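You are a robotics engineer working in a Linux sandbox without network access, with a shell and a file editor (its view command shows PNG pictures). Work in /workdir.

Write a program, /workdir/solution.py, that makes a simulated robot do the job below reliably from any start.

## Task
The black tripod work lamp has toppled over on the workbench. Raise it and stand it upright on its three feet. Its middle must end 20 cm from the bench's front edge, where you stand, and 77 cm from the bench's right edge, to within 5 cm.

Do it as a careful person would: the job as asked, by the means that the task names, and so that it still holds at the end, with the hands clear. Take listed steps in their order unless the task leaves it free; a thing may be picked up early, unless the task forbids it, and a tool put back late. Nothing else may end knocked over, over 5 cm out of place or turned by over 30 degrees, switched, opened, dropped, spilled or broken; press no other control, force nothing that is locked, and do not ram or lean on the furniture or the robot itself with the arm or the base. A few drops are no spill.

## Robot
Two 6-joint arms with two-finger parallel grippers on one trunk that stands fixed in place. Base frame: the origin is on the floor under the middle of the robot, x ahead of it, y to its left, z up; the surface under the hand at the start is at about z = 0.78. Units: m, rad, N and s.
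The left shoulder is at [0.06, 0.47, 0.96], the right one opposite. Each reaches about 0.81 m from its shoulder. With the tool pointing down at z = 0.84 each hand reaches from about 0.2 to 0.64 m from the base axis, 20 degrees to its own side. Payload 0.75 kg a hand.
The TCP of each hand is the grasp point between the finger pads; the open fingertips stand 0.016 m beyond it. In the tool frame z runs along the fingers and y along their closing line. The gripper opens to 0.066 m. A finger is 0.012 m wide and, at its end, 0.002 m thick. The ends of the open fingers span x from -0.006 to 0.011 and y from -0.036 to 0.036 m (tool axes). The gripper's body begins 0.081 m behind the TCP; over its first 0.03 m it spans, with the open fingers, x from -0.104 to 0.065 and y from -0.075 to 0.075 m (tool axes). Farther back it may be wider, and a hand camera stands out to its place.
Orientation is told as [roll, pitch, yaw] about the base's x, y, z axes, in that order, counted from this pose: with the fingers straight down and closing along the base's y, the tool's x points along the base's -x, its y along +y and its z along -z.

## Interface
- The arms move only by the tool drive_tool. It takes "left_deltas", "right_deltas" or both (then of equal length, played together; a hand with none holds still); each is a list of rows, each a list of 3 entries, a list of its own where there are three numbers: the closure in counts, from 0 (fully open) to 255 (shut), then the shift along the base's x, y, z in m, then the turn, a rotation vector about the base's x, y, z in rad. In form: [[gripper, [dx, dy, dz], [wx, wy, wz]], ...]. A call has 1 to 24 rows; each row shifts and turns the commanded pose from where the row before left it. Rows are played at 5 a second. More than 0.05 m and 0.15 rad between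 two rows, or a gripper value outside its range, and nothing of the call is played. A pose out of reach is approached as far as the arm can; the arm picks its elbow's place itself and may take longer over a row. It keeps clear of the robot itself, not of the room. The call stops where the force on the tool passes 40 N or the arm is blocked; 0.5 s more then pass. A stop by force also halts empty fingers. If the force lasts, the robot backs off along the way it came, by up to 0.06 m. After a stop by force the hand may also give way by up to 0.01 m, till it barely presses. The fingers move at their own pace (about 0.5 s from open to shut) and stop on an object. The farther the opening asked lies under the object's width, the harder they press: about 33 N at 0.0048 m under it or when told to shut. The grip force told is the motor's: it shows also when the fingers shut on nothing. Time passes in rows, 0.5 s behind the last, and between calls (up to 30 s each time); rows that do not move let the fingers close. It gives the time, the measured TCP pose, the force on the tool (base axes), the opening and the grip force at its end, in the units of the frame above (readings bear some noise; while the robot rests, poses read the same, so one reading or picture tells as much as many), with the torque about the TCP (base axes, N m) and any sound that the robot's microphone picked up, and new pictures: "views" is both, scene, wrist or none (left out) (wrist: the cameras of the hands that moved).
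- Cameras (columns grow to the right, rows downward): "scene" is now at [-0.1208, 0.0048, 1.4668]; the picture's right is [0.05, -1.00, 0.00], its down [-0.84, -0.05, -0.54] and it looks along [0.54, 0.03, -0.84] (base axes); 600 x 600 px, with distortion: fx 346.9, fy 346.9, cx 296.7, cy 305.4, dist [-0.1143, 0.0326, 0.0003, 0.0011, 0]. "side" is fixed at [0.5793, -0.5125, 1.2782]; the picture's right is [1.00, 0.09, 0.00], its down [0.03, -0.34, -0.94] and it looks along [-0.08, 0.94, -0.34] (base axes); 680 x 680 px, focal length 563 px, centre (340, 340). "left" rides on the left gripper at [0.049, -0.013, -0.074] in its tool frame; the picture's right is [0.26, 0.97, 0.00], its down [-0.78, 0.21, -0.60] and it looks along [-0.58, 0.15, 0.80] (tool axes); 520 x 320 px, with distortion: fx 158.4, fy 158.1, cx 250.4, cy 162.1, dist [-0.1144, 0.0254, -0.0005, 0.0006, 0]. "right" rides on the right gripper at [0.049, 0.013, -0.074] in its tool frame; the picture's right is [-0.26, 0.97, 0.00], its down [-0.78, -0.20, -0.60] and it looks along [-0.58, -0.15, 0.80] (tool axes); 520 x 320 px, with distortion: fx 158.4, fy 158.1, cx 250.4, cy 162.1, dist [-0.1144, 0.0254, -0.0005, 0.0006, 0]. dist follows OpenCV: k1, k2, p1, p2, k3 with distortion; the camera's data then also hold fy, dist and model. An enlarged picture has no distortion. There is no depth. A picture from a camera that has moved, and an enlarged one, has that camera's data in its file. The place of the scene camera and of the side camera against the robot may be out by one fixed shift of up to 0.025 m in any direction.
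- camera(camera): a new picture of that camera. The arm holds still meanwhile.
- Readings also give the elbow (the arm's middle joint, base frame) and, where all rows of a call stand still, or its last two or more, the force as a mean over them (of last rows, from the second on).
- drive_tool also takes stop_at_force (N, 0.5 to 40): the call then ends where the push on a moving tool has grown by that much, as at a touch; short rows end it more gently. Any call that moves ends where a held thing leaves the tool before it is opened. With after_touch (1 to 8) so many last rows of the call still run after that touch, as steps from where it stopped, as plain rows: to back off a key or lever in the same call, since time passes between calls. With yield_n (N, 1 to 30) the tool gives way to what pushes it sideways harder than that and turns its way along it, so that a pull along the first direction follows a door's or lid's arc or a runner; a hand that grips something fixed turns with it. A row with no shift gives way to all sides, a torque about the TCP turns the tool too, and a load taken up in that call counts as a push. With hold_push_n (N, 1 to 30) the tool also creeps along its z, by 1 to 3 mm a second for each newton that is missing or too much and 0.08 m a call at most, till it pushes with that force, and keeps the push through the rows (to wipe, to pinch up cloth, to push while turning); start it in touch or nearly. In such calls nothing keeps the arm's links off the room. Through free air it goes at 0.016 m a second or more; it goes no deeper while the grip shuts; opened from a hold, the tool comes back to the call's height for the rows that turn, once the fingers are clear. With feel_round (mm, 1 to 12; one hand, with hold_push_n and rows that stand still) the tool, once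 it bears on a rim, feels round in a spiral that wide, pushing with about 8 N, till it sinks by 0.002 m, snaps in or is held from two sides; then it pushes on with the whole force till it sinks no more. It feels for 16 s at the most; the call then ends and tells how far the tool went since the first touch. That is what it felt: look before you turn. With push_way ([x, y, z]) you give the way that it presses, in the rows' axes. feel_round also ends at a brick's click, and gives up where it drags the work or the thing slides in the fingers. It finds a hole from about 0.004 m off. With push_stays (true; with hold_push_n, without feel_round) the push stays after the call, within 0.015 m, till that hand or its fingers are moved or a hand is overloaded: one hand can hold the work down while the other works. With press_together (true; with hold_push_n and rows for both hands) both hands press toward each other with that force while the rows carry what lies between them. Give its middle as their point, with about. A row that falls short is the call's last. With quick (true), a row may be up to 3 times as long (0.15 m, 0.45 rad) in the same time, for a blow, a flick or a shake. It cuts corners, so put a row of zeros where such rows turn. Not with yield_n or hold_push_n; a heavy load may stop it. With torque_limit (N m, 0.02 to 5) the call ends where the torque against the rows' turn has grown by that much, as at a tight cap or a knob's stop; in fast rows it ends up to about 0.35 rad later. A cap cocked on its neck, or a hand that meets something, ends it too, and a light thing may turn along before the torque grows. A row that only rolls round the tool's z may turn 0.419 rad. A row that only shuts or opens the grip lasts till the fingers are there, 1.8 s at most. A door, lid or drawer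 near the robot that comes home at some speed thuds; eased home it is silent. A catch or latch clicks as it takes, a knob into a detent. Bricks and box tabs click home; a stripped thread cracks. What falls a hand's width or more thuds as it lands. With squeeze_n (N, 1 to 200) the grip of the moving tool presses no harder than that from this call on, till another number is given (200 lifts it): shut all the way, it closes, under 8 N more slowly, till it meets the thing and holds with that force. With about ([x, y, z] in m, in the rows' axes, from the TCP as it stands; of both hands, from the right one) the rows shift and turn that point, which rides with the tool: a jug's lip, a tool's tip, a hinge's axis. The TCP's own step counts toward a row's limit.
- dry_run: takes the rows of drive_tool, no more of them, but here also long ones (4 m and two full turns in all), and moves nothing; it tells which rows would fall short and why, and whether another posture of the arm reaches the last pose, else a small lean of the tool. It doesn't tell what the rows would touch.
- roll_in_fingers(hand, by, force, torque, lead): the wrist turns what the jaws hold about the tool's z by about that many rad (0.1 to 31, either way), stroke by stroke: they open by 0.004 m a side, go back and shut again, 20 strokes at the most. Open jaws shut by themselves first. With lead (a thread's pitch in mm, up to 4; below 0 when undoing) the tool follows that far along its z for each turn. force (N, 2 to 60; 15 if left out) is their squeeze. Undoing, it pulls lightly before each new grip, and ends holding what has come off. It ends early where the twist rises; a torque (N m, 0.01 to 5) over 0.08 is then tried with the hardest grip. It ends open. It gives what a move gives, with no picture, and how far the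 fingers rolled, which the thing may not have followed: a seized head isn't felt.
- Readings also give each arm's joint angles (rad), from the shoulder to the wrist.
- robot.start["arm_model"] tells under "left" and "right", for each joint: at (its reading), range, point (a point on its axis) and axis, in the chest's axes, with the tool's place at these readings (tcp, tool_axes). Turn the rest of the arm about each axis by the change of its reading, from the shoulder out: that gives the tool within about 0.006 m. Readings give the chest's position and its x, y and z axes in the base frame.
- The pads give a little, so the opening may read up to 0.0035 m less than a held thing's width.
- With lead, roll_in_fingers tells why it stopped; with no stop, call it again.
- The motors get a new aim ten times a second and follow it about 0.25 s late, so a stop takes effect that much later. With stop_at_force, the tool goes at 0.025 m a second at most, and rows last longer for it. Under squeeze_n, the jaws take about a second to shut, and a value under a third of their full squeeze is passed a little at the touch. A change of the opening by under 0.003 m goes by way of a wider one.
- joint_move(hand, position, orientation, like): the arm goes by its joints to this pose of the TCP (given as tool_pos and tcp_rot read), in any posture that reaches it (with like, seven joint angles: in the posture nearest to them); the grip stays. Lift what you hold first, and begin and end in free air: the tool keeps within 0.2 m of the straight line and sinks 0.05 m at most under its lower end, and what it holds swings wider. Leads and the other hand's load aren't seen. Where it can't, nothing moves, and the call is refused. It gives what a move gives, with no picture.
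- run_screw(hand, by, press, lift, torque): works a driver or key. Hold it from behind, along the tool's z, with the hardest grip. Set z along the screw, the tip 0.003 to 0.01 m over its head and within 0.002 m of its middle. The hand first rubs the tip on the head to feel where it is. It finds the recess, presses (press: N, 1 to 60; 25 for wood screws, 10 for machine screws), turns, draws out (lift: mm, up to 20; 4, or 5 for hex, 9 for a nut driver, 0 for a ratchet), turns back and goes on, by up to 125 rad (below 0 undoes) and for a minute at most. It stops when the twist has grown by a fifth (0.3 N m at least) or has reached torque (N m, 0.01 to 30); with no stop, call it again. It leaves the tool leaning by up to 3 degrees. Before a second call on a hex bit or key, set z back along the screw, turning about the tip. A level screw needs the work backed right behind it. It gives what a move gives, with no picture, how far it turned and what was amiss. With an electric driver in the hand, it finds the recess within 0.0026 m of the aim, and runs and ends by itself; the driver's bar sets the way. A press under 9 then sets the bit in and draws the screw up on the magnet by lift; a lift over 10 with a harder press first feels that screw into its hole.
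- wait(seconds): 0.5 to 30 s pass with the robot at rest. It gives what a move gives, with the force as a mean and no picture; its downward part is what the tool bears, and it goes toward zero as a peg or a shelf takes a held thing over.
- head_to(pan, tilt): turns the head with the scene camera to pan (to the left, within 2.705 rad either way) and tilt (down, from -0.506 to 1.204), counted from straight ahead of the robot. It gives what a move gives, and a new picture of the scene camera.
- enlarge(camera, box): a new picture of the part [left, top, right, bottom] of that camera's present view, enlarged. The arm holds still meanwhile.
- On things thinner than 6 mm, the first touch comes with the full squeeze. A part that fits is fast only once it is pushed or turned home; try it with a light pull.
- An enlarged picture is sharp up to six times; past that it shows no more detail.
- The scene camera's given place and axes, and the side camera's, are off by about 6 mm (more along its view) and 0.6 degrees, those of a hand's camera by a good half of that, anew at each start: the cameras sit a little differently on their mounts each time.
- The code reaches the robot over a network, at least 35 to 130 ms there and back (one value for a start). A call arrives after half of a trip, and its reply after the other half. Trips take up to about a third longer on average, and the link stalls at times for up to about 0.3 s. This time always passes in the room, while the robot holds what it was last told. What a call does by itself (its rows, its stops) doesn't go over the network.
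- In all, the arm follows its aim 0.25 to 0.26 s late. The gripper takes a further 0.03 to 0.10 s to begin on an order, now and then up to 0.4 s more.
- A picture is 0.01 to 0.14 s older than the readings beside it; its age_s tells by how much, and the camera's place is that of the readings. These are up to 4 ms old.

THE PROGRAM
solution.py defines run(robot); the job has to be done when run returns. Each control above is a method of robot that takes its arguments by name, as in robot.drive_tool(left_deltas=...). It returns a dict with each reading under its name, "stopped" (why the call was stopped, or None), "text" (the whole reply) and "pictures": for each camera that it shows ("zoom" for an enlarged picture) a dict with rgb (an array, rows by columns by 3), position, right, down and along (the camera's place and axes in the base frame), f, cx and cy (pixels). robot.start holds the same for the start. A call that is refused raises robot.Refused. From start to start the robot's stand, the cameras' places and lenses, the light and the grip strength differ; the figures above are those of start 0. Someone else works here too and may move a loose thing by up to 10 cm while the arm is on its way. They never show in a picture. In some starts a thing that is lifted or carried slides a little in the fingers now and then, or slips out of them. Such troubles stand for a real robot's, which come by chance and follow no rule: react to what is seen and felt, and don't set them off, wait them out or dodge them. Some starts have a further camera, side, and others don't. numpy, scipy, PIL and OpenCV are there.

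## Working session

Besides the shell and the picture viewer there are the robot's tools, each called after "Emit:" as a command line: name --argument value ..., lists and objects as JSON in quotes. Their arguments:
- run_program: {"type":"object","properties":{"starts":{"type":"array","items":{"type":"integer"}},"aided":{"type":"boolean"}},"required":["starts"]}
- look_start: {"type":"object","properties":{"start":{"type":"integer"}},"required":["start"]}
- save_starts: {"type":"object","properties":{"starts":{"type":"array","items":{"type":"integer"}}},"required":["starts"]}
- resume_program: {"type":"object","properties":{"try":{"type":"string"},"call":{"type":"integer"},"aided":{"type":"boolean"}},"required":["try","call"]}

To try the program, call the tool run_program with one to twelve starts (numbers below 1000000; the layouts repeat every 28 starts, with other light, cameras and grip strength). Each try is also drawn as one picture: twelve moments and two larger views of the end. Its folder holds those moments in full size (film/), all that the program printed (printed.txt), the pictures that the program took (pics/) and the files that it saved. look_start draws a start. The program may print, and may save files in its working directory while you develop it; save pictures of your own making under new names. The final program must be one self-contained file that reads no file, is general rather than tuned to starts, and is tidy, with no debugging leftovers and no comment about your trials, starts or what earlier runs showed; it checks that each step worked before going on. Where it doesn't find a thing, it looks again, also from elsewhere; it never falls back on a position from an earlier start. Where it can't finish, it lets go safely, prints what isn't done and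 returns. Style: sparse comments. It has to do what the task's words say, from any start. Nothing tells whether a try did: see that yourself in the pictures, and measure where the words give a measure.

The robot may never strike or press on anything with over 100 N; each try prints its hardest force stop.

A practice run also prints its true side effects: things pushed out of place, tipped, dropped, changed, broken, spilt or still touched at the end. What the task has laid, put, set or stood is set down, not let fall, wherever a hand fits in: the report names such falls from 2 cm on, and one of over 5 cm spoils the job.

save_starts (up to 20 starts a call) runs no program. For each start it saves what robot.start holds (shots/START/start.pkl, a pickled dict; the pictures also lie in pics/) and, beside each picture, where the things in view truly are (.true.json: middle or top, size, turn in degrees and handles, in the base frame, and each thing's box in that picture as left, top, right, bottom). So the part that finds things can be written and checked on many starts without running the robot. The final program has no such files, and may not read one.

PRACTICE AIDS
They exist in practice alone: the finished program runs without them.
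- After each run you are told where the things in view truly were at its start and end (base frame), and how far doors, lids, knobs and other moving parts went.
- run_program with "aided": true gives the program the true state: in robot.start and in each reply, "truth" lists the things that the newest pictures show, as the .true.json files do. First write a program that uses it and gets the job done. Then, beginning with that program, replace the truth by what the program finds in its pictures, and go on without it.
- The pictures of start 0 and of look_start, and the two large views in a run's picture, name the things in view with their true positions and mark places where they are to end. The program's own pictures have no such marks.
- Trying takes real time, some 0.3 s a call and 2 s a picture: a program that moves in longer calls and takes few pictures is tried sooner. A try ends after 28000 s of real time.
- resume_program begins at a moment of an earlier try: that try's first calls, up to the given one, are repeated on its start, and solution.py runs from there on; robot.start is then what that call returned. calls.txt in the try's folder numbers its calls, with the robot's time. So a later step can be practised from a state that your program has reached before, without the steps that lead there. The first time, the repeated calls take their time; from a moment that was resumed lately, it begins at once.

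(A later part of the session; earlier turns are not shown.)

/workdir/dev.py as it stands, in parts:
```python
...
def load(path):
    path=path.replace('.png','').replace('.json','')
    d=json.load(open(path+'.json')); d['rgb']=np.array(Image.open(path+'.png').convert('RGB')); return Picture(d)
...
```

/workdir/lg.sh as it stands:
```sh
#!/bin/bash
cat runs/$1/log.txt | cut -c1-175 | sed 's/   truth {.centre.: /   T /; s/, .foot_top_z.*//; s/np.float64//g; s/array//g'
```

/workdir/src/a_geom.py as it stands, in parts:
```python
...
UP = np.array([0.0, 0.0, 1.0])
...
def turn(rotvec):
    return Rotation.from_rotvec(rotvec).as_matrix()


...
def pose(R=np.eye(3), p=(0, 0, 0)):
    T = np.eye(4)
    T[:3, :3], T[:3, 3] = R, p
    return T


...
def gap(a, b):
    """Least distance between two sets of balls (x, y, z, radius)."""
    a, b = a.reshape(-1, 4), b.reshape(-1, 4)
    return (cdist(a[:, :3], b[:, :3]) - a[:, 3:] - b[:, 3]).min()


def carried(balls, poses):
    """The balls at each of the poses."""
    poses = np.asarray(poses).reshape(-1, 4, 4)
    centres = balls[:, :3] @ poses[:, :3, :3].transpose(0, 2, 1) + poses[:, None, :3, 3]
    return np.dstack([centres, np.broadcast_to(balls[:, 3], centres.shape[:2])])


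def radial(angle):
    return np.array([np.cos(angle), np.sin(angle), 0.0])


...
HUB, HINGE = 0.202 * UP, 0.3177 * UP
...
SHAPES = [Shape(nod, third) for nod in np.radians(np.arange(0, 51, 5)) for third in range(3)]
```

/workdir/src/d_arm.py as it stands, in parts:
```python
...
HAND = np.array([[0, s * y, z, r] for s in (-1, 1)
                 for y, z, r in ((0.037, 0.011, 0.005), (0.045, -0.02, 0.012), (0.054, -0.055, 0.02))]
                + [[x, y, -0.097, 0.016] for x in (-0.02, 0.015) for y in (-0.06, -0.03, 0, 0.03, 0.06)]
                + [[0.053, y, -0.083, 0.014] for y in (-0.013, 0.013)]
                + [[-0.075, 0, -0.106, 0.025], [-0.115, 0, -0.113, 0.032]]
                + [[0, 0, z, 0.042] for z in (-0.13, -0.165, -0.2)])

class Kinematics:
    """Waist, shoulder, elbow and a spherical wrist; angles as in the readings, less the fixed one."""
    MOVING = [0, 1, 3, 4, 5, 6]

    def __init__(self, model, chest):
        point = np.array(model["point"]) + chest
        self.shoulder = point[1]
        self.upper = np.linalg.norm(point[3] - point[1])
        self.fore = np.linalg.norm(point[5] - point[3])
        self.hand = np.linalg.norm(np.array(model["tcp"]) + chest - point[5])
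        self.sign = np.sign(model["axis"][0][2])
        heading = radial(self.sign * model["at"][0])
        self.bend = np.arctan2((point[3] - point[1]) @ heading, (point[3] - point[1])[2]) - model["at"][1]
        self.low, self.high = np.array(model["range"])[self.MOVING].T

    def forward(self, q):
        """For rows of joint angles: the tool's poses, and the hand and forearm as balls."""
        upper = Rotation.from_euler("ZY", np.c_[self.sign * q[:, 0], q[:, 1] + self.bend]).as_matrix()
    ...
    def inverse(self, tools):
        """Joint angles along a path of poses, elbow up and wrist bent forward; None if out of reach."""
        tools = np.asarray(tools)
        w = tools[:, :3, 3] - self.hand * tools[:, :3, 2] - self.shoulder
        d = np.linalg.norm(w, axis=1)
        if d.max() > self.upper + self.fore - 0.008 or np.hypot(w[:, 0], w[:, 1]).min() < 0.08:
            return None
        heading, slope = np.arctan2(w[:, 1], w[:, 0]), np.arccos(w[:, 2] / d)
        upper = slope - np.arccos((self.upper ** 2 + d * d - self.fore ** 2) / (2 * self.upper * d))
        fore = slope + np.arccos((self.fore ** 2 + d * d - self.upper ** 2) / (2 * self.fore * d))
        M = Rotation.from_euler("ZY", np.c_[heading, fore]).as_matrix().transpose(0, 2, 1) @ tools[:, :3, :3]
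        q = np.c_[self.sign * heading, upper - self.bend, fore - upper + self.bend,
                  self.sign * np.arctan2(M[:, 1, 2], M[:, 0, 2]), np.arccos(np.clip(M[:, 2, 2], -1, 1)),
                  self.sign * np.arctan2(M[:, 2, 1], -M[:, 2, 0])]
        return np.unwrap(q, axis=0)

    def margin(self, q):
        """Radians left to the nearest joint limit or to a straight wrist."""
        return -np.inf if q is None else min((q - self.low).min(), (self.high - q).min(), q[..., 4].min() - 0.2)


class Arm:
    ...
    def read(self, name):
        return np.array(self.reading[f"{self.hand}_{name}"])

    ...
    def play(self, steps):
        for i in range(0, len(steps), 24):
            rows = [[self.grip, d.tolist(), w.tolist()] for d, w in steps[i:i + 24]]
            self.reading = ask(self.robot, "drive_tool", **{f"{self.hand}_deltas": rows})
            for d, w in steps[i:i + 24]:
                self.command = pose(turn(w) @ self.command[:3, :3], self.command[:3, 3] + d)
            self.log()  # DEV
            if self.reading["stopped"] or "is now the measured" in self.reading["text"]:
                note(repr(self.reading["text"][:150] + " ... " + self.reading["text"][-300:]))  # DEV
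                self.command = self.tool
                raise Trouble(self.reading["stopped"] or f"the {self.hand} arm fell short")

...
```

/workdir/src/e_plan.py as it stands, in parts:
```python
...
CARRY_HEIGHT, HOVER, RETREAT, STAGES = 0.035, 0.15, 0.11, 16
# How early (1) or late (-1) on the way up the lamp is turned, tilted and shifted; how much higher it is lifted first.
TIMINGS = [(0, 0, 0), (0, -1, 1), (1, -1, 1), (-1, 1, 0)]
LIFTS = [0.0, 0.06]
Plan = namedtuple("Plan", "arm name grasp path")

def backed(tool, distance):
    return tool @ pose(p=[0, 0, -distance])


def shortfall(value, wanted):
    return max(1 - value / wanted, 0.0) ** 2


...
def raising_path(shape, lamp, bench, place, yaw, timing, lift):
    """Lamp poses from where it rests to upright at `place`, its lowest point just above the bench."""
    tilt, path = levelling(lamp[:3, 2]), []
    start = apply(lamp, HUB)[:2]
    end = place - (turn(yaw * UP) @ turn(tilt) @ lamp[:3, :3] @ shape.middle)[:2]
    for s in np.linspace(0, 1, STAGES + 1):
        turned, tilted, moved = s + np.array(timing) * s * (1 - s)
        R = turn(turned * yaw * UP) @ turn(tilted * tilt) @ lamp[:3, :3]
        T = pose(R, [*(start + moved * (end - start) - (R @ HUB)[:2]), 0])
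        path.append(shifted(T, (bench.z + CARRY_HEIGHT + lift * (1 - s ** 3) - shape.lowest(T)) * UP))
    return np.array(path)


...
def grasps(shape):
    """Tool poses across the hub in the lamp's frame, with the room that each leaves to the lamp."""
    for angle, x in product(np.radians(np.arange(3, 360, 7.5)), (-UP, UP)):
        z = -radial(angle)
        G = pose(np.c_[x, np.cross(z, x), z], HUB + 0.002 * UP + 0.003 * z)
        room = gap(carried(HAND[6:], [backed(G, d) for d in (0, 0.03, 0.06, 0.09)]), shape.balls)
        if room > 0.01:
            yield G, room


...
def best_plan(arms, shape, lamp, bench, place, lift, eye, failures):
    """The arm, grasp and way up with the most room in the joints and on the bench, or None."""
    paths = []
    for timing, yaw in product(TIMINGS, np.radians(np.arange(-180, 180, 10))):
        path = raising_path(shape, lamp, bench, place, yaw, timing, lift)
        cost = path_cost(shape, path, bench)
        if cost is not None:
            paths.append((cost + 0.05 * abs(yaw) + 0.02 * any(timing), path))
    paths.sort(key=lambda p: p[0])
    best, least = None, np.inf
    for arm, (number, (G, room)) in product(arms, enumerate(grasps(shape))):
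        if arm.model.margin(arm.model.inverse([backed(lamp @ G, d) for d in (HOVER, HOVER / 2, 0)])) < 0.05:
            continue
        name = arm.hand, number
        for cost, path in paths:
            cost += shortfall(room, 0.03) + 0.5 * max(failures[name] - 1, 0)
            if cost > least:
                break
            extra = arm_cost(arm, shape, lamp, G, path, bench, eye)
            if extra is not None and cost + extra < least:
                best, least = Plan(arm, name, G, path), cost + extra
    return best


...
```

```bash
cd /workdir && ./lg.sh 014_start24 | grep -v '^   T' | cut -c1-165 | sed -n 1,110p; python3 - <<'E'
import pickle
s=pickle.load(open('/workdir/shots/3/start.pkl','rb'))
print(s['arm_model']['left'])
E
```

```text
  t 2.0 l [0.329 0.499 1.159] err [-1. -1. -1.] [-0.  1. -0.] lead [0. 1. 1.] [ 0. -1.  0.] F [ -6.  -1. -11.] w 0.0662 q [-0.1 -0.2  1.5  0.   1.9 -0.1] 
  t 5.2 r [ 0.328 -0.499  1.166] err [-1.  1.  6.] [ 1. -0.  0.] lead [ 1. -1. -6.] [-1.  0. -0.] F [-11.   1. -13.] w 0.0658 q [-0.1 -0.2  1.5  0.   1.9 -0.1] 
search 6.9 [0.565 0.25  0.864] 98.0
look [1.  0.8 0.7 0.5 1.  1.  1.  0.7 0.7] 7.3 hub [0.563 0.25  0.865] d [-2. -0.  1.] [-0.  0.  0.] lean 97.6 head 0.0 0 [1.4 0.  0.2] low 0.792
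bench 0.791824163866992 (([ 0.99998169, -0.00605206]), (0.25148070320692745)) (([0.00112755, 0.99999936]), (-0.6370778280174441)) [0.45229035 0.1
miss inf
plan ('left', 4) [0.452 0.132] 0.0 [ 0.44 -0.26 -0.86] -1.0 [ 0.05 -1.    0.  ] [[0.37, 0.29], [0.39, -0.01], [0.64, 0.15]]
  way 24 0.097 0.24
  t 18.6 l [0.497 0.292 0.997] err [-2.  3.  6.] [ 1. -0.  0.] lead [ 2. -2. -5.] [-1.  0. -0.] F [ 2. -0.  6.] w 0.0662 q [0.4 0.1 1.8 0.1 0.7 1.6] 
look [1.  0.8 0.7 0.5 1.  1.  1.  0.7 0.5] 7.2 hub [0.563 0.25  0.865] d [ 0.  0. -0.] [-0.  0.  0.] lean 97.6 head 0.0 0 [2.4 0.1 0.6] low -0.0
 wrist [0.  0.  0.  0.  0.  0.8 1.  1.  1. ] 3.8 hub [0.556 0.243 0.858] d [-7. -7. -7.] [ 1. -1.  1.] lean 96.0 head 0.0 0 [ 4.  -0.4  0.8] low -0.014
   off [ 12.   8. 161.] [ 1. -1. -0.]
  t 23.6 l [0.516 0.265 0.931] err [-1.  0. -2.] [-0.  0.  0.] lead [ 3. -2. -3.] [-0.  0. -1.] F [-1.  1.  6.] w 0.0662 q [0.4 0.3 1.8 0.1 0.5 1.7] 
 wrist [0.  0.  0.  0.  0.  0.8 1.  0.4 0.9] 3.1 hub [0.553 0.238 0.861] d [-3. -5.  3.] [-1. -1. -1.] lean 96.7 head 0.0 0 [ 4.8 -0.8  0.5] low -0.011
   off [ 6. -1. 86.] [1. 1. 1.]
  t 26.2 l [0.531 0.252 0.892] err [-3.  2. -4.] [1. 1. 0.] lead [ 6. -4.  1.] [-1. -1. -1.] F [-13.   6.   2.] w 0.0662 q [0.4 0.4 1.8 0.1 0.4 1.7] 
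 wrist [0.  0.  0.  0.  0.  0.  1.  0.  0.7] 1.7 hub [0.552 0.236 0.861] d [-2. -2.  0.] [-0. -0. -0.] lean 96.7 head 0.0 0 [ 4.8 -1.2  0. ] low -0.012
   off [ 4. -5. 43.] [1. 1. 0.]
  t 28.5 l [0.546 0.241 0.87 ] err [ 0. -0. -1.] [-0. -0. -0.] lead [ 6. -4.  2.] [-1. -1. -1.] F [-14.   5.   5.] w 0.0662 q [0.4 0.5 1.7 0.1 0.4 1.6] 
 wrist [0.  0.  0.  0.  0.  0.  0.9 0.1 0.7] 1.7 hub [0.551 0.235 0.861] d [-1. -1. -0.] [-0.  0. -0.] lean 96.8 head 0.0 0 [ 4.9 -1.6 -0.4] low -0.011
   off [ 1.  0. 15.] [-0. -0. -0.]
  t 30.5 l [0.553 0.237 0.858] err [-0.  1. -0.] [-0. -0. -0.] lead [ 6. -4.  2.] [-1. -0. -0.] F [-12.   7.   4.] w 0.0662 q [0.4 0.5 1.7 0.1 0.4 1.6] 
 wrist [0.  0.  0.  0.  0.  0.  0.8 0.2 0.9] 1.9 hub [0.55  0.235 0.861] d [-0. -0. -0.] [-0. -0.  0.] lean 96.8 head 0.0 0 [ 5.3 -1.8 -0.5] low -0.012
   off [ 1. -0. -0.] [ 0. -0. -0.]
  t 33.1 l [0.554 0.236 0.858] err [ 2. -1.  1.] [ 0. -0.  0.] lead [ 5. -4.  2.] [-1. -0. -1.] F [-13.   7.   5.] w 0.0396 q [0.4 0.5 1.7 0.1 0.4 1.6] 
look [1.  0.8 0.8 0.5 0.9 1.  0.4 0.3 0.5] 6.1 hub [0.562 0.25  0.865] d [-1.  0.  0.] [ 0. -0.  0.] lean 97.6 head 0.0 0 [ 5.3 -1.7 -0.4] low 0.0
 shift [0.0098 0.0151 0.0157]
  t 35.9 l [0.557 0.255 0.865] err [ -8.   3. -38.] [1. 4. 0.] lead [12. -7. 39.] [-2. -4. -1.] F [  2.   0. -18.] w 0.0394 q [0.4 0.5 1.7 0.1 0.5 1.7] 
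look [1.  0.8 1.  0.5 0.9 1.  0.4 0.2 0.6] 6.2 hub [0.554 0.252 0.868] d [-1. -1.  1.] [-1. -3.  0.] lean 97.6 head 0.0 0 [ 5.2 -1.5 -0.3] low 0.0
  t 38.8 l [0.558 0.253 0.902] err [ 2. -2. -2.] [ 0.  0. -1.] lead [11. -5. 42.] [-3. -4. -1.] F [  2.  -1. -19.] w 0.0412 q [0.4 0.4 1.6 0.1 0.6 1.7] 
look [1.  1.  1.  0.  0.9 1.  0.3 0.  0.6] 5.8 hub [0.559 0.25  0.9  ] d [ 3. -1. -6.] [-0. -0. -1.] lean 97.5 head 0.0 0 [ 5.1 -1.4 -0.3] low 0.032
  t 43.3 l [0.525 0.206 0.926] err [3. 1. 1.] [-2.  2. -1.] lead [ 7. -6. 41.] [-3. -4. -0.] F [  2.  -1. -18.] w 0.0412 q [0.5 0.4 1.6 0.4 0.7 1. ] 
look [1.  1.  1.  0.6 0.9 1.  0.6 0.  0. ] 6.1 hub [0.526 0.202 0.925] d [ 3. -1.  2.] [-1. -1. -0.] lean 94.3 head 0.0 0 [ 4.3 -1.2 -0.3] low 0.044
  t 47.5 l [0.501 0.179 0.968] err [ 4. -2.  2.] [-1.  1. -1.] lead [ 3. -4. 38.] [-2. -3. -0.] F [  8.  -4. -16.] w 0.0412 q [0.5 0.3 1.6 0.3 0.8 0.6] 
look [1.  1.  1.  0.  1.  1.  0.3 0.  0.2] 5.5 hub [0.501 0.175 0.967] d [ 0.  1. -0.] [-0. -0. -0.] lean 80.2 head 0.0 0 [ 3.8 -1.  -0.1] low 0.038
  t 51.6 l [0.483 0.155 1.022] err [ 3. -5.  5.] [-1.  1. -2.] lead [ 0.  1. 34.] [-2. -3.  1.] F [ 19. -12.  -7.] w 0.0412 q [0.6 0.2 1.7 0.4 0.6 0. ] 
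look [1.  1.  0.9 0.9 1.  0.7 0.2 0.1 0.6] 6.3 hub [0.483 0.152 1.022] d [1. 1. 1.] [-1. -1.  0.] lean 59.6 head 0.0 0 [ 3.9 -0.9 -0.5] low 0.037
TEST DROP 10
  t 54.8 l [0.483 0.156 1.037] err [-1.  1. 14.] [-1. -1.  0.] lead [ 1.  0. 19.] [-1. -2.  0.] F [10. -6. -1.] w 0.0661 q [0.6 0.2 1.7 0.5 0.6 0. ] 
  t 56.6 l [0.483 0.157 1.038] err [0. 0. 1.] [-0. -0.  0.] lead [ 1.  0. 19.] [-1. -2.  0.] F [ 7. -4. -4.] w 0.0001 q [0.6 0.2 1.7 0.5 0.6 0. ] 
TROUBLE the lamp slipped out of the fingers
  t 57.6 l [0.482 0.156 1.036] err [-1. -0. -2.] [-0.  0. -0.] lead [1. 0. 2.] [ 0. -0.  0.] F [ 5. -4.  4.] w 0.0001 q [0.6 0.2 1.7 0.5 0.6 0. ] 
  t 60.3 l [0.482 0.156 1.036] err [-1.  0. -0.] [ 0.  0. -0.] lead [1. 0. 2.] [ 0. -0.  0.] F [-5.  2. -3.] w 0.0657 q [ 0.6  0.2  1.7  0.5  0.6 -0. ] 
  t 62.9 l [0.442 0.212 1.114] err [  3.  -3. -16.] [ 1.  2. -0.] lead [-1.  3. 17.] [-1. -2.  0.] F [ 1. -2. -9.] w 0.0657 q [ 0.5 -0.1  1.7  0.4  0.9  0.1] 
look [ 0.2  0.4  0.4 -1.  -0.6 -0.7 -0.1  0.1 -0.4] -1.7 hub [0.462 0.161 1.01 ] d [-21.   9. -12.] [-2. -3.  1.] lean 55.9 head 0.0 0 [ 2.9 -0.7 -0.3] low 0.013
search 6.1 [0.573 0.154 0.863] 98.0
look [0.7 0.8 0.8 0.9 1.  1.  1.  0.1 0.7] 7.0 hub [0.573 0.154 0.864] d [-1. -0.  1.] [ 0. -0.  0.] lean 97.9 head 0.0 0 [ 0.8 -0.2 -0. ] low -0.0
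  way 15 0.108 0.15
  t 76.3 l [0.338 0.519 1.199] err [-1.  4. 24.] [-0. -3. -0.] lead [ 0. -0. -6.] [-0.  1. -0.] F [ 1. -2.  4.] w 0.0657 q [-0.1 -0.2  1.4  0.   1.9 -0.1] 
search 6.0 [0.573 0.154 0.863] 98.0
look [0.7 0.8 0.8 0.9 1.  1.  0.9 0.1 0.7] 6.9 hub [0.573 0.154 0.864] d [-1.  0.  1.] [ 0. -0.  0.] lean 97.9 head 0.0 0 [ 1.5 -0.4 -0. ] low -0.0
miss inf
plan ('left', 47) [0.452 0.132] 0.0 [-0.13 -0.96 -0.26] 1.0 [-0.5  -0.86  0.  ] [[0.34, 0.27], [0.42, -0.02], [0.63, 0.19]]
  way 38 0.053 1.07
  t 86.2 l [0.236 0.437 1.358] err [-357.  142.  456.] [-43. 100. 102.] lead [-58. -14.  26.] [-30.   1.   1.] F [ 2.  0. -5.] w 0.0657 q [ 0.1 -0.8  1.4  0.2  1.6  
  t 90.7 l [0.345 0.397 1.144] err [-249.  103.  242.] [  -7.  -76. -103.] lead [ 61. -66. -55.] [ 1. 19. 56.] F [-0. -1.  5.] w 0.0657 q [0.2 0.1 1.3 0.2 2.2 1. ] 
  t 93.5 l [0.528 0.36  0.946] err [-66.  65.  44.] [-18. -40. -38.] lead [ 66. -66. -50.] [17. 40. 39.] F [-26.  -1.   4.] w 0.0657 q [-0.1  1.   0.9  1.1  2.1  2. 
"time: 93.5\nleft_tool_pos: [0.5181, 0.3444, 0.93]\nleft_tcp_rot: [1.284, 0.613, 2.351]\nleft_force: [-25.7, -1.4, 3.6]\nleft_wrist_torque: [0.02, 0.14, -0 ... _join
TROUBLE the left arm did not arrive
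look [0.7 1.  0.7 0.9 1.  1.  1.  0.1 0.7] 7.1 hub [0.573 0.154 0.864] d [ 0.  0. -0.] [ 0. -0. -0.] lean 97.9 head 0.0 0 [ 2.  -0.5 -0.1] low -0.0
  way 27 0.092 0.28
  t 100.6 l [0.38  0.494 1.152] err [ 40. -21. -24.] [-7.  8. 10.] lead [ 57. -66. -45.] [-8. 30. 49.] F [16.  1. 11.] w 0.0657 q [-0.1 -0.   1.4  0.1  1.9  0.1] 
  t 101.8 l [0.348 0.515 1.173] err [ 8. -1. -2.] [-1.  2. -1.] lead [ 57. -65. -48.] [-7. 26. 51.] F [14.  0. 12.] w 0.0657 q [-0.1 -0.2  1.4  0.   1.9 -0.1] 
search 6.0 [0.573 0.154 0.863] 98.0
look [0.7 0.8 0.8 0.9 1.  1.  0.9 0.1 0.7] 6.9 hub [0.573 0.154 0.864] d [-1.  0.  1.] [ 0. -0.  0.] lean 97.9 head 0.0 0 [ 2.5 -0.7 -0.1] low -0.0
miss inf
plan ('left', 47) [0.452 0.132] 0.0 [-0.13 -0.96 -0.26] 1.0 [-0.5  -0.86 -0.  ] [[0.34, 0.27], [0.42, -0.02], [0.63, 0.19]]
  way 37 0.053 1.06
  t 114.6 l [0.315 0.397 1.192] err [-279.  103.  290.] [ 32. -92. -91.] lead [ 63. -67. -56.] [-31.  15.  48.] F [-1. -1.  2.] w 0.0657 q [ 0.2 -0.3  1.5  0.2  1.8 
  t 119.8 l [0.584 0.295 0.904] err [-10.   1.   2.] [-0.  1. -2.] lead [ 67. -65. -49.] [20. 40. 38.] F [-21.   0.   6.] w 0.0657 q [0.  1.  1.1 1.3 1.6 2.8] 
look [0.7 1.  0.8 0.9 1.  1.  1.  0.1 0.7] 7.2 hub [0.573 0.154 0.864] d [ 0.  0. -0.] [ 0. -0. -0.] lean 97.9 head 0.0 0 [ 2.9 -0.8 -0.1] low -0.0
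 wrist [0.7 0.7 0.  0.4 0.  0.3 1.  0.  0. ] 3.0 hub [0.557 0.153 0.848] d [-16.  -1. -16.] [ 4.  3. -1.] lean 101.2 head 0.0 0 [ 2.5 -0.7 -0.1] low -0.024
   off [  4. -17. 157.] [ 4.  1. -3.]
  t 124.1 l [0.575 0.236 0.872] err [ 3.  3. -3.] [-0. -0.  0.] lead [ 64. -68. -46.] [20. 38. 40.] F [ 9. -2.  0.] w 0.0657 q [0.1 1.  1.1 1.3 1.4 2.8] 
 wrist [0.6 0.  0.5 0.4 0.  0.  1.  0.1 0. ] 2.6 hub [0.558 0.15  0.852] d [ 2. -3.  4.] [-0.  0. -1.] lean 101.2 head 0.0 0 [ 2.2 -0.6 -0.1] low -0.021
   off [-3.  8. 93.] [ 0. -1.  0.]
  t 126.6 l [0.565 0.189 0.867] err [-2.  1.  2.] [0. 0. 0.] lead [ 66. -69. -49.] [21. 37. 40.] F [-18.   5.   7.] w 0.0657 q [0.2 1.  1.1 1.3 1.4 2.8] 
 wrist [0.5 0.  0.  0.5 0.  0.  0.8 0.  0. ] 1.8 hub [0.559 0.15  0.855] d [1. 1. 4.] [ 0. -0. -0.] lean 100.9 head 0.0 0 [ 1.8 -0.5 -0. ] low -0.016
   off [ 3.  2. 44.] [0. 0. 1.]
  t 128.7 l [0.563 0.161 0.859] err [-0. -0. -0.] [ 0.  0. -0.] lead [ 67. -69. -48.] [21. 37. 40.] F [-21.   6.   7.] w 0.0657 q [0.3 1.  1.1 1.3 1.3 2.8] 
 wrist [ 0.6  0.9  0.   0.3  0.1 -0.2  0.8  0.   0. ] 2.5 hub [0.561 0.151 0.858] d [2. 1. 2.] [-0. -0.  1.] lean 100.5 head 0.0 0 [ 1.6 -0.4 -0. ] low -0.013
   off [ 1.  2. 13.] [-1.  1.  0.]
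  t 130.4 l [0.564 0.148 0.858] err [ 2. -0.  2.] [ 0. -1. -0.] lead [ 65. -68. -50.] [19. 38. 40.] F [-5.  3.  6.] w 0.0657 q [0.3 1.  1.1 1.4 1.3 2.8] 
 wrist [ 0.1  0.9  0.   0.3  0.  -0.1  0.8  0.   0. ] 2.0 hub [0.56  0.151 0.858] d [-0. -0.  1.] [ 0. -0.  0.] lean 100.4 head 0.0 0 [ 1.3 -0.3 -0. ] low -0.012
   off [-2. -2.  1.] [-0. -0. -1.]
  t 132.7 l [0.564 0.147 0.855] err [ 0. -0. -3.] [0. 0. 0.] lead [ 65. -68. -47.] [19. 38. 40.] F [-14.   4.   6.] w 0.0398 q [0.3 1.  1.1 1.4 1.3 2.8] 
look [0.3 1.  0.8 0.6 1.  1.  0.5 0.1 0.7] 6.1 hub [0.573 0.153 0.864] d [ 0. -0.  0.] [0. 0. 0.] lean 97.9 head 0.0 0 [ 1.9 -0.5 -0. ] low -0.0
 shift [0.02   0.0179 0.0233]
  t 135.0 l [0.57  0.152 0.867] err [ -5.   2. -36.] [ 1.  1. -0.] lead [ 69. -70. -12.] [19. 36. 40.] F [ 26.  -8. -18.] w 0.0398 q [0.3 1.  1.1 1.3 1.3 2.9] 
look [0.2 1.  1.  0.8 1.  1.  0.4 0.1 0.7] 6.2 hub [0.569 0.155 0.868] d [ 0. -0. -0.] [-0. -0.  0.] lean 99.1 head 0.0 0 [ 2.4 -0.6 -0.1] low 0.003
  t 137.5 l [0.567 0.153 0.868] err [ -2.   1. -36.] [ 1.  0. -1.] lead [ 72. -71.  25.] [18. 35. 41.] F [-6.  2. -1.] w 0.0396 q [0.3 1.  1.1 1.3 1.3 2.9] stopped i
'time: 137.5\nleft_tool_pos: [0.5474, 0.1355, 0.8443]\nleft_tcp_rot: [1.215, -0.211, 3.03]\nleft_force: [-5.8, 2.3, -0.8]\nleft_wrist_torque: [-0.37, 0.04, ... .96]\
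TROUBLE stopped in row 3 (left hand): the force on the tool passed its limit at 40 N (the readings are from after the stop); the commanded pose is now the measured o
look [0.2 1.  1.  0.8 1.  1.  0.5 0.1 0.7] 6.2 hub [0.566 0.156 0.868] d [-1. -0. -0.] [ 0. -1.  1.] lean 99.0 head 0.0 0 [ 2.8 -0.8 -0.1] low 0.003
  t 140.1 l [0.571 0.151 0.877] err [ -3.   0. -21.] [1. 2. 0.] lead [ 3. -0. 21.] [-1. -2. -0.] F [-12.   4.  -8.] w 0.0396 q [0.3 1.  1.1 1.3 1.3 2.9] 
look [0.1 1.  1.  0.8 1.  1.  0.6 0.1 0.7] 6.3 hub [0.57  0.154 0.878] d [ 0.  0. -0.] [-0.  0. -0.] lean 100.0 head 0.0 0 [ 3.2 -0.8 -0.1] low 0.01
  t 142.4 l [0.572 0.151 0.878] err [ 0. -0.  5.] [-0. -0. -0.] lead [ 3.  0. 16.] [-1. -2. -0.] F [-6.  3. -8.] w 0.0396 q [0.3 1.  1.1 1.3 1.3 2.9] 
  t 143.6 l [0.572 0.151 0.879] err [ 0. -0.  7.] [-0. -0. -0.] lead [2. 0. 9.] [-1. -1. -0.] F [-18.   5.  -2.] w 0.0396 q [0.3 1.  1.1 1.3 1.3 2.9] 
  t 144.8 l [0.573 0.151 0.877] err [0. 0. 6.] [-0. -1. -0.] lead [2. 0. 3.] [-1. -1.  0.] F [-19.   6.   1.] w 0.0396 q [0.3 1.  1.1 1.3 1.3 2.9] 
  t 146.0 l [0.572 0.151 0.871] err [-0.  0.  1.] [0. 0. 0.] lead [ 2. -0.  3.] [-1. -1.  0.] F [-20.   6.   2.] w 0.0396 q [0.3 1.  1.1 1.3 1.3 2.9] 
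  t 147.2 l [0.572 0.151 0.865] err [ 0. -0.  1.] [-0. -0. -0.] lead [ 2. -0.  2.] [-0. -0.  0.] F [-24.   7.   2.] w 0.0396 q [0.3 1.  1.1 1.3 1.3 2.9] 
  t 148.4 l [0.573 0.151 0.863] err [ 1. -1.  5.] [-0. -0.  0.] lead [ 1.  0. -4.] [-0. -0.  0.] F [-24.   7.   5.] w 0.0399 q [0.3 1.1 1.1 1.3 1.3 2.8] 
  t 149.6 l [0.575 0.15  0.863] err [ 1. -1.  7.] [-0. -0.  0.] lead [ -0.   1. -10.] [0. 0. 0.] F [-23.   8.   8.] w 0.0399 q [0.3 1.1 1.  1.3 1.3 2.8] 
  t 150.8 l [0.576 0.149 0.863] err [ 1. -1.  7.] [-1. -0.  0.] lead [ -1.   2. -17.] [ 1.  0. -0.] F [-25.   8.  13.] w 0.0398 q [0.3 1.1 1.  1.4 1.3 2.8] 
  t 151.8 l [0.576 0.149 0.863] err [ 0. -0.  0.] [-0.  0.  0.] lead [-0.  0. -0.] [ 0. -0. -0.] F [-2.  2.  1.] w 0.0398 q [0.3 1.1 1.  1.4 1.3 2.8] 
  t 152.6 l [0.575 0.149 0.863] err [-0. -0.  0.] [-1.  0.  0.] lead [0. 0. 0.] [ 1. -0. -0.] F [ 8. -1. -0.] w 0.0398 q [0.3 1.1 1.  1.4 1.3 2.8] 
  t 154.2 l [0.576 0.148 0.863] err [ 0. -0.  0.] [-0.  0.  0.] lead [-0.  1. -0.] [ 1. -0. -0.] F [-0.  1.  0.] w 0.0659 q [0.3 1.1 1.  1.4 1.3 2.8] 
  t 156.8 l [0.59  0.252 0.884] err [ -2.  -3. -16.] [-0.  2.  0.] lead [ 1.  3. 15.] [ 1. -2. -1.] F [-0. -1. -9.] w 0.0659 q [0.1 1.  1.1 1.3 1.5 2.8] 
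look [0.7 1.  0.7 0.9 1.  1.  0.9 0.1 0.7] 7.0 hub [0.574 0.153 0.864] d [  4.  -1. -14.] [-1. -2. -0.] lean 97.9 head 0.0 0 [ 3.5 -0.9 -0.1] low -0.0
  way 38 0.072 0.49
{'at': [0.64769, -0.08465, 0.0, 1.31685, 0.00122, 1.91951, 0.6456], 'range': [[-3.05433, 3.05433], [-1.81514, 1.22173], [0.0, 0.0], [0.03491, 3.10669], [-3.05433, 3.05433], [-1.8326, 2.19911], [-3.05433, 3.05433]], 'point': [[0.06, 0.47, -0.048], [0.06, 0.47, 0.0], [0.06, 0.47, 0.0], [0.0871, 0.4495, 0.304], [0.2375, 0.3357, 0.3704], [0.3127, 0.2788, 0.4036], [0.3118, 0.2793, 0.2989]], 'axis': [[0.0, 0.0, -1.0], [0.6034, 0.7975, 0.0], [0.0, 0.0, 0.0], [0.6034, 0.7975, 0.0], [-0.7522, 0.5691, -0.3321], [0.6037, 0.7972, -0.0012], [0.0089, -0.0053, 0.9999]], 'slides': [False, False, False, False, False, False, False], 'tcp': [0.3111, 0.2798, 0.2039], 'tool_axes': [[-1.0, 0.0017, 0.0081], [0.0017, 1.0, 0.0052], [-0.0081, 0.0053, -1.0]]}
```

```bash
cd /workdir && cp -r src src_v3 && python3 - <<'E'
import re
p='/workdir/src/d_arm.py'; s=open(p).read()
s=s.replace('''        self.low, self.high = np.array(model["range"])[self.MOVING].T
''','''        self.low, self.high = np.array(model["range"])[self.MOVING].T
        # In a straighter arm the joints' friction reads as a push that stops the move.
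        self.low[2] = 1.0
''')
s=s.replace('''        """Radians left to the nearest joint limit or to a straight wrist."""
        return -np.inf if q is None else min((q - self.low).min(), (self.high - q).min(), q[..., 4].min() - 0.2)
''','''        """Radians left to the nearest joint limit, to a straight wrist or to a wrist over the shoulder."""
        if q is None:
            return -np.inf
        out = self.upper * np.sin(q[:, 1] + self.bend) + self.fore * np.sin(q[:, 1] + q[:, 2])
        return min((q - self.low).min(), (self.high - q).min(), q[:, 4].min() - 0.2, (out.min() - 0.08) / self.upper)
''')
s=s.replace('''if d.max() > self.upper + self.fore - 0.008 or np.hypot(w[:, 0], w[:, 1]).min() < 0.08:''','''if d.max() > self.upper + self.fore - 0.008 or d.min() < 0.08:''')
s=s.replace('''            if self.reading["stopped"] or "is now the measured" in self.reading["text"]:''','''            if self.reading["stopped"] or any(words in self.reading["text"] for words in CUT_SHORT):''')
s=s.replace('''

class Kinematics:''','''CUT_SHORT = ("out of reach", "is now the measured")


class Kinematics:''',1)
open(p,'w').write(s)
E
sed -n 1,16p src/d_arm.py; grep -h "^plan" runs/01[23]*/log.txt | cut -c1-200; for r in 013_start14 013_start15 013_start16; do grep -h "^  t " runs/$r/log.txt | sed 's/.* q //' | tr '\n' ' '; echo; done
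```

```text
# ---------------------------------------------------------------- the arms

# The open hand as balls in the tool frame: fingers, rail, camera, bracket and wrist.
HAND = np.array([[0, s * y, z, r] for s in (-1, 1)
                 for y, z, r in ((0.037, 0.011, 0.005), (0.045, -0.02, 0.012), (0.054, -0.055, 0.02))]
                + [[x, y, -0.097, 0.016] for x in (-0.02, 0.015) for y in (-0.06, -0.03, 0, 0.03, 0.06)]
                + [[0.053, y, -0.083, 0.014] for y in (-0.013, 0.013)]
                + [[-0.075, 0, -0.106, 0.025], [-0.115, 0, -0.113, 0.032]]
                + [[0, 0, z, 0.042] for z in (-0.13, -0.165, -0.2)])
CUT_SHORT = ("out of reach", "is now the measured")


class Kinematics:
    """Waist, shoulder, elbow and a spherical wrist; angles as in the readings, less the fixed one."""
    MOVING = [0, 1, 3, 4, 5, 6]

plan ('left', 4) [0.446 0.159] 0.0 [ 0.44 -0.27 -0.86] -1.0 [ 0.06 -1.   -0.  ] [[0.37, 0.31], [0.38, 0.02], [0.63, 0.18]]
plan ('left', 48) [0.446 0.159] 0.0 [ 0.83 -0.41 -0.38] -1.0 [-0.17 -0.99 -0.  ] [[0.31, 0.27], [0.45, 0.0], [0.61, 0.25]]
plan ('left', 49) [0.446 0.159] 0.0 [ 0.83 -0.41 -0.38] 1.0 [-0.17 -0.99 -0.  ] [[0.31, 0.27], [0.45, 0.0], [0.61, 0.25]]
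plan ('left', 51) [0.377 0.11 ] 0.0 [ 0.81 -0.32 -0.49] 1.0 [ 0.79 -0.61 -0.  ] [[0.21, 0.06], [0.51, 0.02], [0.39, 0.3]]
plan ('left', 4) [0.434 0.112] 0.0 [ 0.45 -0.26 -0.85] -1.0 [ 0.21 -0.98 -0.  ] [[0.33, 0.25], [0.39, -0.04], [0.61, 0.16]]
plan ('left', 4) [0.445 0.192] 0.0 [ 0.44 -0.25 -0.86] -1.0 [ 0.06 -1.   -0.  ] [[0.36, 0.35], [0.38, 0.05], [0.63, 0.21]]
plan ('left', 51) [0.372 0.114] 0.0 [ 0.81 -0.32 -0.49] 1.0 [ 0.79 -0.61 -0.  ] [[0.21, 0.06], [0.5, 0.03], [0.39, 0.3]]
plan ('left', 4) [0.429 0.133] 0.0 [ 0.44 -0.25 -0.86] -1.0 [ 0.07 -1.    0.  ] [[0.35, 0.29], [0.37, -0.01], [0.61, 0.15]]
plan ('left', 4) [0.455 0.181] 0.0 [ 0.45 -0.26 -0.86] -1.0 [ 0.05 -1.   -0.  ] [[0.38, 0.33], [0.39, 0.04], [0.64, 0.2]]
plan ('left', 4) [0.389 0.116] 0.0 [ 0.44 -0.26 -0.86] -1.0 [ 0.05 -1.    0.  ] [[0.31, 0.27], [0.33, -0.03], [0.57, 0.13]]
plan ('left', 0) [0.389 0.116] 0.0 [ 0.13 -0.7  -0.7 ] -1.0 [-0.28 -0.96  0.  ] [[0.32, 0.27], [0.31, -0.02], [0.58, 0.12]]
plan ('left', 4) [0.435 0.123] 0.0 [ 0.45 -0.26 -0.86] -1.0 [ 0.22 -0.98 -0.  ] [[0.33, 0.26], [0.4, -0.03], [0.61, 0.17]]
plan ('left', 4) [0.389 0.146] 0.0 [ 0.45 -0.25 -0.86] -1.0 [-0.12 -0.99 -0.  ] [[0.34, 0.31], [0.3, 0.02], [0.57, 0.13]]
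plan ('left', 4) [0.448 0.119] 0.0 [ 0.45 -0.26 -0.85] -1.0 [ 0.04 -1.   -0.  ] [[0.37, 0.27], [0.38, -0.02], [0.63, 0.14]]
plan ('left', 4) [0.45  0.142] 0.0 [ 0.45 -0.25 -0.86] -1.0 [ 0.04 -1.   -0.  ] [[0.37, 0.3], [0.38, -0.0], [0.64, 0.16]]
[-0.1 -0.2  1.5  0.   1.9 -0.1]  [-0.1 -0.2  1.5  0.   1.9 -0.1]  [0.4 0.1 1.8 0.1 0.7 1.7]  [0.4 0.2 1.8 0.1 0.5 1.7]  [0.4 0.4 1.8 0.1 0.4 1.7]  [0.4 0.5 1.7 0.1 0.4 1.7]  [0.4 0.5 1.7 0.1 0.3 1.7]  [0.4 0.5 1.7 0.2 0.3 1.7]  [0.4 0.5 1.7 0.1 0.4 1.7]  [0.4 0.4 1.6 0.1 0.5 1.7]  [0.5 0.4 1.6 0.4 0.6 1. ]  [0.5 0.3 1.6 0.4 0.7 0.5]  [ 0.6  0.1  1.8  1.   0.5 -0.7]  [ 0.4  0.3  2.   2.1  1.2 -2.3]  [ 0.4  0.4  2.   2.1  1.1 -2.4]  [ 0.4  0.4  2.   2.1  1.1 -2.4]  [ 0.4  0.4  2.   2.1  1.1 -2.4]  [ 0.4  0.4  2.   2.1  1.1 -2.4]  [ 0.4  0.4  2.   2.1  1.2 -2.5]  [ 0.4  0.5  2.   2.1  1.2 -2.5]  [ 0.4  0.5  2.   2.1  1.2 -2.5]  [ 0.4  0.5  2.   2.1  1.2 -2.5]  [ 0.4  0.5  2.   2.1  1.2 -2.5]  [ 0.1  0.3  2.2  1.9  1.4 -2.5]  [-0.1 -0.   1.7  0.5  1.7 -0.7]  [-0.1 -0.2  1.5  0.   1.9 -0.2]  
[-0.1 -0.2  1.5  0.   1.9 -0.1]  [-0.1 -0.2  1.5  0.   1.9 -0.1]  [ 0.2 -0.   1.9  0.2  0.7  1.5]  [0.3 0.2 1.9 0.3 0.5 1.3]  [0.3 0.3 1.8 0.4 0.4 1.2]  [0.3 0.4 1.8 0.4 0.4 1.2]  [0.3 0.5 1.8 0.4 0.4 1.2]  [0.3 0.5 1.8 0.4 0.4 1.2]  [0.3 0.5 1.7 0.3 0.5 1.3]  [0.3 0.4 1.7 0.2 0.6 1.4]  [0.3 0.4 1.7 0.5 0.7 0.7]  [0.4 0.2 1.7 0.5 0.8 0.1]  [ 0.4  0.1  1.9  1.1  0.7 -1. ]  [ 0.2  0.4  1.9  1.8  1.4 -2.4]  [ 0.2  0.4  1.9  1.8  1.4 -2.4]  [ 0.2  0.5  1.9  1.8  1.4 -2.5]  [ 0.2  0.5  1.9  1.8  1.4 -2.5]  [ 0.2  0.5  1.9  1.8  1.4 -2.5]  [ 0.2  0.5  1.9  1.8  1.4 -2.5]  [ 0.2  0.5  1.9  1.8  1.4 -2.5]  [ 0.2  0.5  1.9  1.9  1.4 -2.5]  [ 0.2  0.5  1.9  1.9  1.4 -2.5]  [-0.1  0.5  2.   1.6  1.6 -2.5]  [-0.9 -0.4  1.   0.4  1.9 -1.3]  [-1.  -0.6  1.   0.3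  2.1 -1. ]  [-0.1 -0.3  1.5  0.   1.9 -0.1]  
[-0.1 -0.2  1.5  0.   1.9 -0.1]  [-0.1 -0.2  1.5  0.   1.9 -0.1]  [ 0.5 -0.2  2.3 -1.8  0.8  0.9]  [ 0.7 -0.2  2.6 -2.6  0.4  1.3]  [ 0.6  0.1  2.4 -2.8  0.5  1.5]  [ 0.5  0.3  2.3 -2.9  0.6  1.5]  [ 0.5  0.4  2.2 -2.9  0.6  1.5]  [ 0.5  0.4  2.1 -2.9  0.6  1.5]  [ 0.5  0.5  2.1 -2.9  0.6  1.5]  [ 0.5  0.4  2.1 -2.9  0.5  1.5]  [ 0.5  0.3  2.1 -2.8  0.3  1.4]  [ 0.8  0.1  2.  -1.6  0.6 -0.4]  [ 0.9  0.1  2.  -1.8  0.9 -0.7]  [ 1.   0.1  2.2 -2.2  1.  -0.6]  [ 0.9  0.1  2.4 -2.8  1.  -0.2]  [ 0.9  0.1  2.4 -2.8  1.  -0.2]  [ 0.9  0.2  2.4 -2.8  1.1 -0.2]  [ 0.9  0.2  2.4 -2.8  1.1 -0.2]  [ 0.9  0.2  2.4 -2.9  1.2 -0.2]  [ 0.9  0.2  2.4 -2.9  1.2 -0.2]  [ 0.9  0.2  2.4 -2.8  1.2 -0.2]  [ 0.9  0.2  2.4 -2.8  1.1 -0.2]  [ 0.9  0.2  2.4 -2.8  1.1 -0.2]  [ 1.1  0.   2.7 -2.7  1.3 -0.2]  [ 0.3 -0.8  2.7 -1.7  2.   0. ]  [ 0.6 -0.9  1.9 -0.7  1.6  0.5]  [-0.1 -0.2  1.4 -0.   2.  -0.1]  
```

```bash
cd /workdir && python3 - <<'E'
p='/workdir/src/e_plan.py'; s=open(p).read()
s=s.replace('''# How early (1) or late (-1) on the way up the lamp is turned, tilted and shifted; how much higher it is lifted first.
TIMINGS = [(0, 0, 0), (0, -1, 1), (1, -1, 1), (-1, 1, 0)]
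LIFTS = [0.0, 0.06]
''','''# The spans of the way up in which the lamp is turned, tilted and shifted; how much higher it is lifted first.
TIMINGS = [((0, 1), (0, 1), (0, 1)), ((0.3, 1), (0, 0.7), (0, 0.7)), ((0.55, 1), (0, 0.65), (0, 0.65)),
           ((0, 1), (0.3, 1), (0, 0.6)), ((0, 0.6), (0.3, 1), (0, 0.6))]
LIFTS = [0.0, 0.06]
PITCHES = np.radians([0, -15, 15, -30, 30])
''')
s=s.replace('''        turned, tilted, moved = s + np.array(timing) * s * (1 - s)
''','''        turned, tilted, moved = (np.interp(s, span, (0, 1)) for span in timing)
''')
s=s.replace('''    for angle, x in product(np.radians(np.arange(3, 360, 7.5)), (-UP, UP)):
        z = -radial(angle)
        G = pose(np.c_[x, np.cross(z, x), z], HUB + 0.002 * UP + 0.003 * z)
        room = gap(carried(HAND[6:], [backed(G, d) for d in (0, 0.03, 0.06, 0.09)]), shape.balls)
        if room > 0.01:
            yield G, room
''','''    for pitch, angle, x in product(PITCHES, np.radians(np.arange(3, 360, 7.5)), (-UP, UP)):
        z = -radial(angle)
        G = pose(np.c_[x, np.cross(z, x), z] @ turn([0, pitch, 0]), HUB + 0.002 * UP + 0.003 * z)
        balls = carried(HAND, [backed(G, d) for d in np.arange(0, 0.1, 0.015)])
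        room = gap(balls[:, 6:], shape.balls)
        if room > 0.01 and gap(balls[:, :6], shape.balls) > 0.004:
            yield G, shortfall(room, 0.03) + abs(pitch)
''')
s=s.replace('"""Tool poses across the hub in the lamp\'s frame, with the room that each leaves to the lamp."""','"""Tool poses across the hub in the lamp\'s frame, each with a cost for being slanted or close to the lamp."""')
s=s.replace("paths.append((cost + 0.05 * abs(yaw) + 0.02 * any(timing), path))","paths.append((cost + 0.05 * abs(yaw), path))")
s=s.replace("for arm, (number, (G, room)) in","for arm, (number, (G, awkward)) in")
s=s.replace("cost += shortfall(room, 0.03) + 0.5","cost += awkward + 0.5")
s=s.replace('''best, least = Plan(arm, name, G, path), cost + extra
''','''best, least = Plan(arm, name, G, path), cost + extra
    best_plan.least = least  # DEV
''')
open(p,'w').write(s)
E
cat > t16.py <<'E'
from dev import *
sh=SHAPES[0]
rows={}
for pitch in (0,-15,15,-30,30,-45,45):
  for sx in (-1,1):
    out=[]
    for angle in np.radians(np.arange(3, 360, 7.5)):
        x=sx*UP;z=-radial(angle)
        G = pose(np.c_[x, np.cross(z, x), z] @ turn([0, np.radians(pitch), 0]), HUB + 0.002 * UP + 0.003 * z)
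        balls = carried(HAND, [backed(G, d) for d in np.arange(0, 0.1, 0.015)])
        out.append((gap(balls[:, 6:], sh.balls),gap(balls[:, :6], sh.balls)))
    o=np.array(out)
    print(pitch,sx,'tool z up comp',G[2,2].round(2));print('   ',(o[:,0]*1000).round().astype(int)[:24]);print('   ',(o[:,1]*1000).round().astype(int)[:24])
E
python3 t16.py
```

```text
0 -1 tool z up comp 0.0
    [28 22 15 10  6  5  8  5  6 10 15 22 29 35 41 35 29 22 15 10  6  5  8  5]
    [9 9 9 9 9 9 9 9 9 9 9 9 9 9 9 9 9 9 9 9 9 9 9 9]
0 1 tool z up comp 0.0
    [ 36  24  13   1  -9 -21 -29 -21  -9   1  13  24  36  47  56  47  36  24  13   1  -9 -21 -29 -21]
    [9 9 9 9 9 9 9 9 9 9 9 9 9 9 9 9 9 9 9 9 9 9 9 9]
-15 -1 tool z up comp 0.26
    [ 14   7  -1  -9 -15 -15  -8 -15 -15  -9  -1   7  14  22  29  22  14   7  -1  -9 -15 -15  -8 -15]
    [9 9 9 9 9 9 9 9 9 9 9 9 9 9 9 9 9 9 9 9 9 9 9 9]
-15 1 tool z up comp -0.26
    [42 42 32 22 14  8  6  8 14 22 32 42 42 42 42 42 42 42 32 22 14  8  6  8]
    [9 9 9 9 9 9 9 9 9 9 9 9 9 9 9 9 9 9 9 9 9 9 9 9]
15 -1 tool z up comp -0.26
    [-10  -9  -8  -5  -2   2   6  11  15  20  23  23  23  23  20  16  12   7   3  -1  -4  -7  -9 -10]
    [9 9 9 9 9 9 9 9 9 9 9 9 9 9 9 9 9 9 9 9 9 9 9 9]
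15 1 tool z up comp 0.26
    [ 28  19   8  -2 -13 -24 -33 -24 -13  -2   8  19  28  33  38  33  28  19   8  -2 -13 -24 -33 -24]
    [9 9 9 9 9 9 9 9 9 9 9 9 9 9 9 9 9 9 9 9 9 9 9 9]
-30 -1 tool z up comp 0.5
    [  9   4  -1  -3 -12 -18 -11 -18 -12  -3  -1   4   9  13  19  13   9   4  -1  -3 -12 -18 -11 -18]
    [9 9 9 9 9 9 9 9 9 9 9 9 9 9 9 9 9 9 9 9 9 9 9 9]
-30 1 tool z up comp -0.5
    [20 19 19 20 20 20 20 20 20 20 20 20 20 20 20 20 20 20 20 20 20 19 19 20]
    [9 9 9 9 9 9 9 9 9 9 9 9 9 9 9 9 9 9 9 9 9 9 9 9]
30 -1 tool z up comp -0.5
    [-40 -39 -36 -33 -29 -25 -21 -18 -14 -14 -14 -14 -14 -14 -14 -14 -17 -21 -25 -28 -32 -36 -38 -40]
    [9 9 9 9 9 9 9 9 9 9 9 9 9 9 9 9 9 9 9 9 9 9 9 9]
30 1 tool z up comp 0.5
    [  4   1  -4  -6  -4 -10 -18 -10  -4  -6  -4   1   4   8  15   8   4   1  -4  -6  -4 -10 -18 -10]
    [9 9 9 9 9 9 9 9 9 9 9 9 9 9 9 9 9 9 9 9 9 9 9 9]
-45 -1 tool z up comp 0.71
    [-15 -21 -16 -19 -28 -38 -45 -38 -28 -19 -16 -21 -15 -12  -4 -12 -15 -21 -16 -19 -28 -38 -45 -38]
    [ -7 -11 -14  -9   1   9   9   9   1  -9 -14 -11  -7  -4  -3  -4  -7 -11 -14  -9   1   9   9   9]
-45 1 tool z up comp -0.71
    [-10 -11 -11 -10  -8  -5  -4  -4  -4  -4  -4  -4  -4  -4  -4  -4  -4  -4  -4  -7  -9 -11 -11 -10]
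    [9 9 9 9 9 9 9 9 9 9 9 9 9 9 9 9 9 9 9 9 9 9 9 9]
45 -1 tool z up comp -0.71
    [-44 -44 -44 -44 -44 -44 -44 -44 -44 -44 -44 -44 -44 -44 -44 -44 -44 -44 -44 -44 -44 -44 -44 -44]
    [9 9 9 9 9 9 9 9 9 9 9 9 9 9 9 9 9 9 9 9 9 9 9 9]
45 1 tool z up comp 0.71
    [-20 -23 -20 -17 -28 -38 -45 -38 -28 -17 -20 -23 -20 -15  -8 -15 -20 -23 -20 -17 -28 -38 -45 -38]
    [ -7 -11 -14  -9   1   9   9   9   1  -9 -14 -11  -7  -4  -3  -4  -7 -11 -14  -9   1   9   9   9]
```

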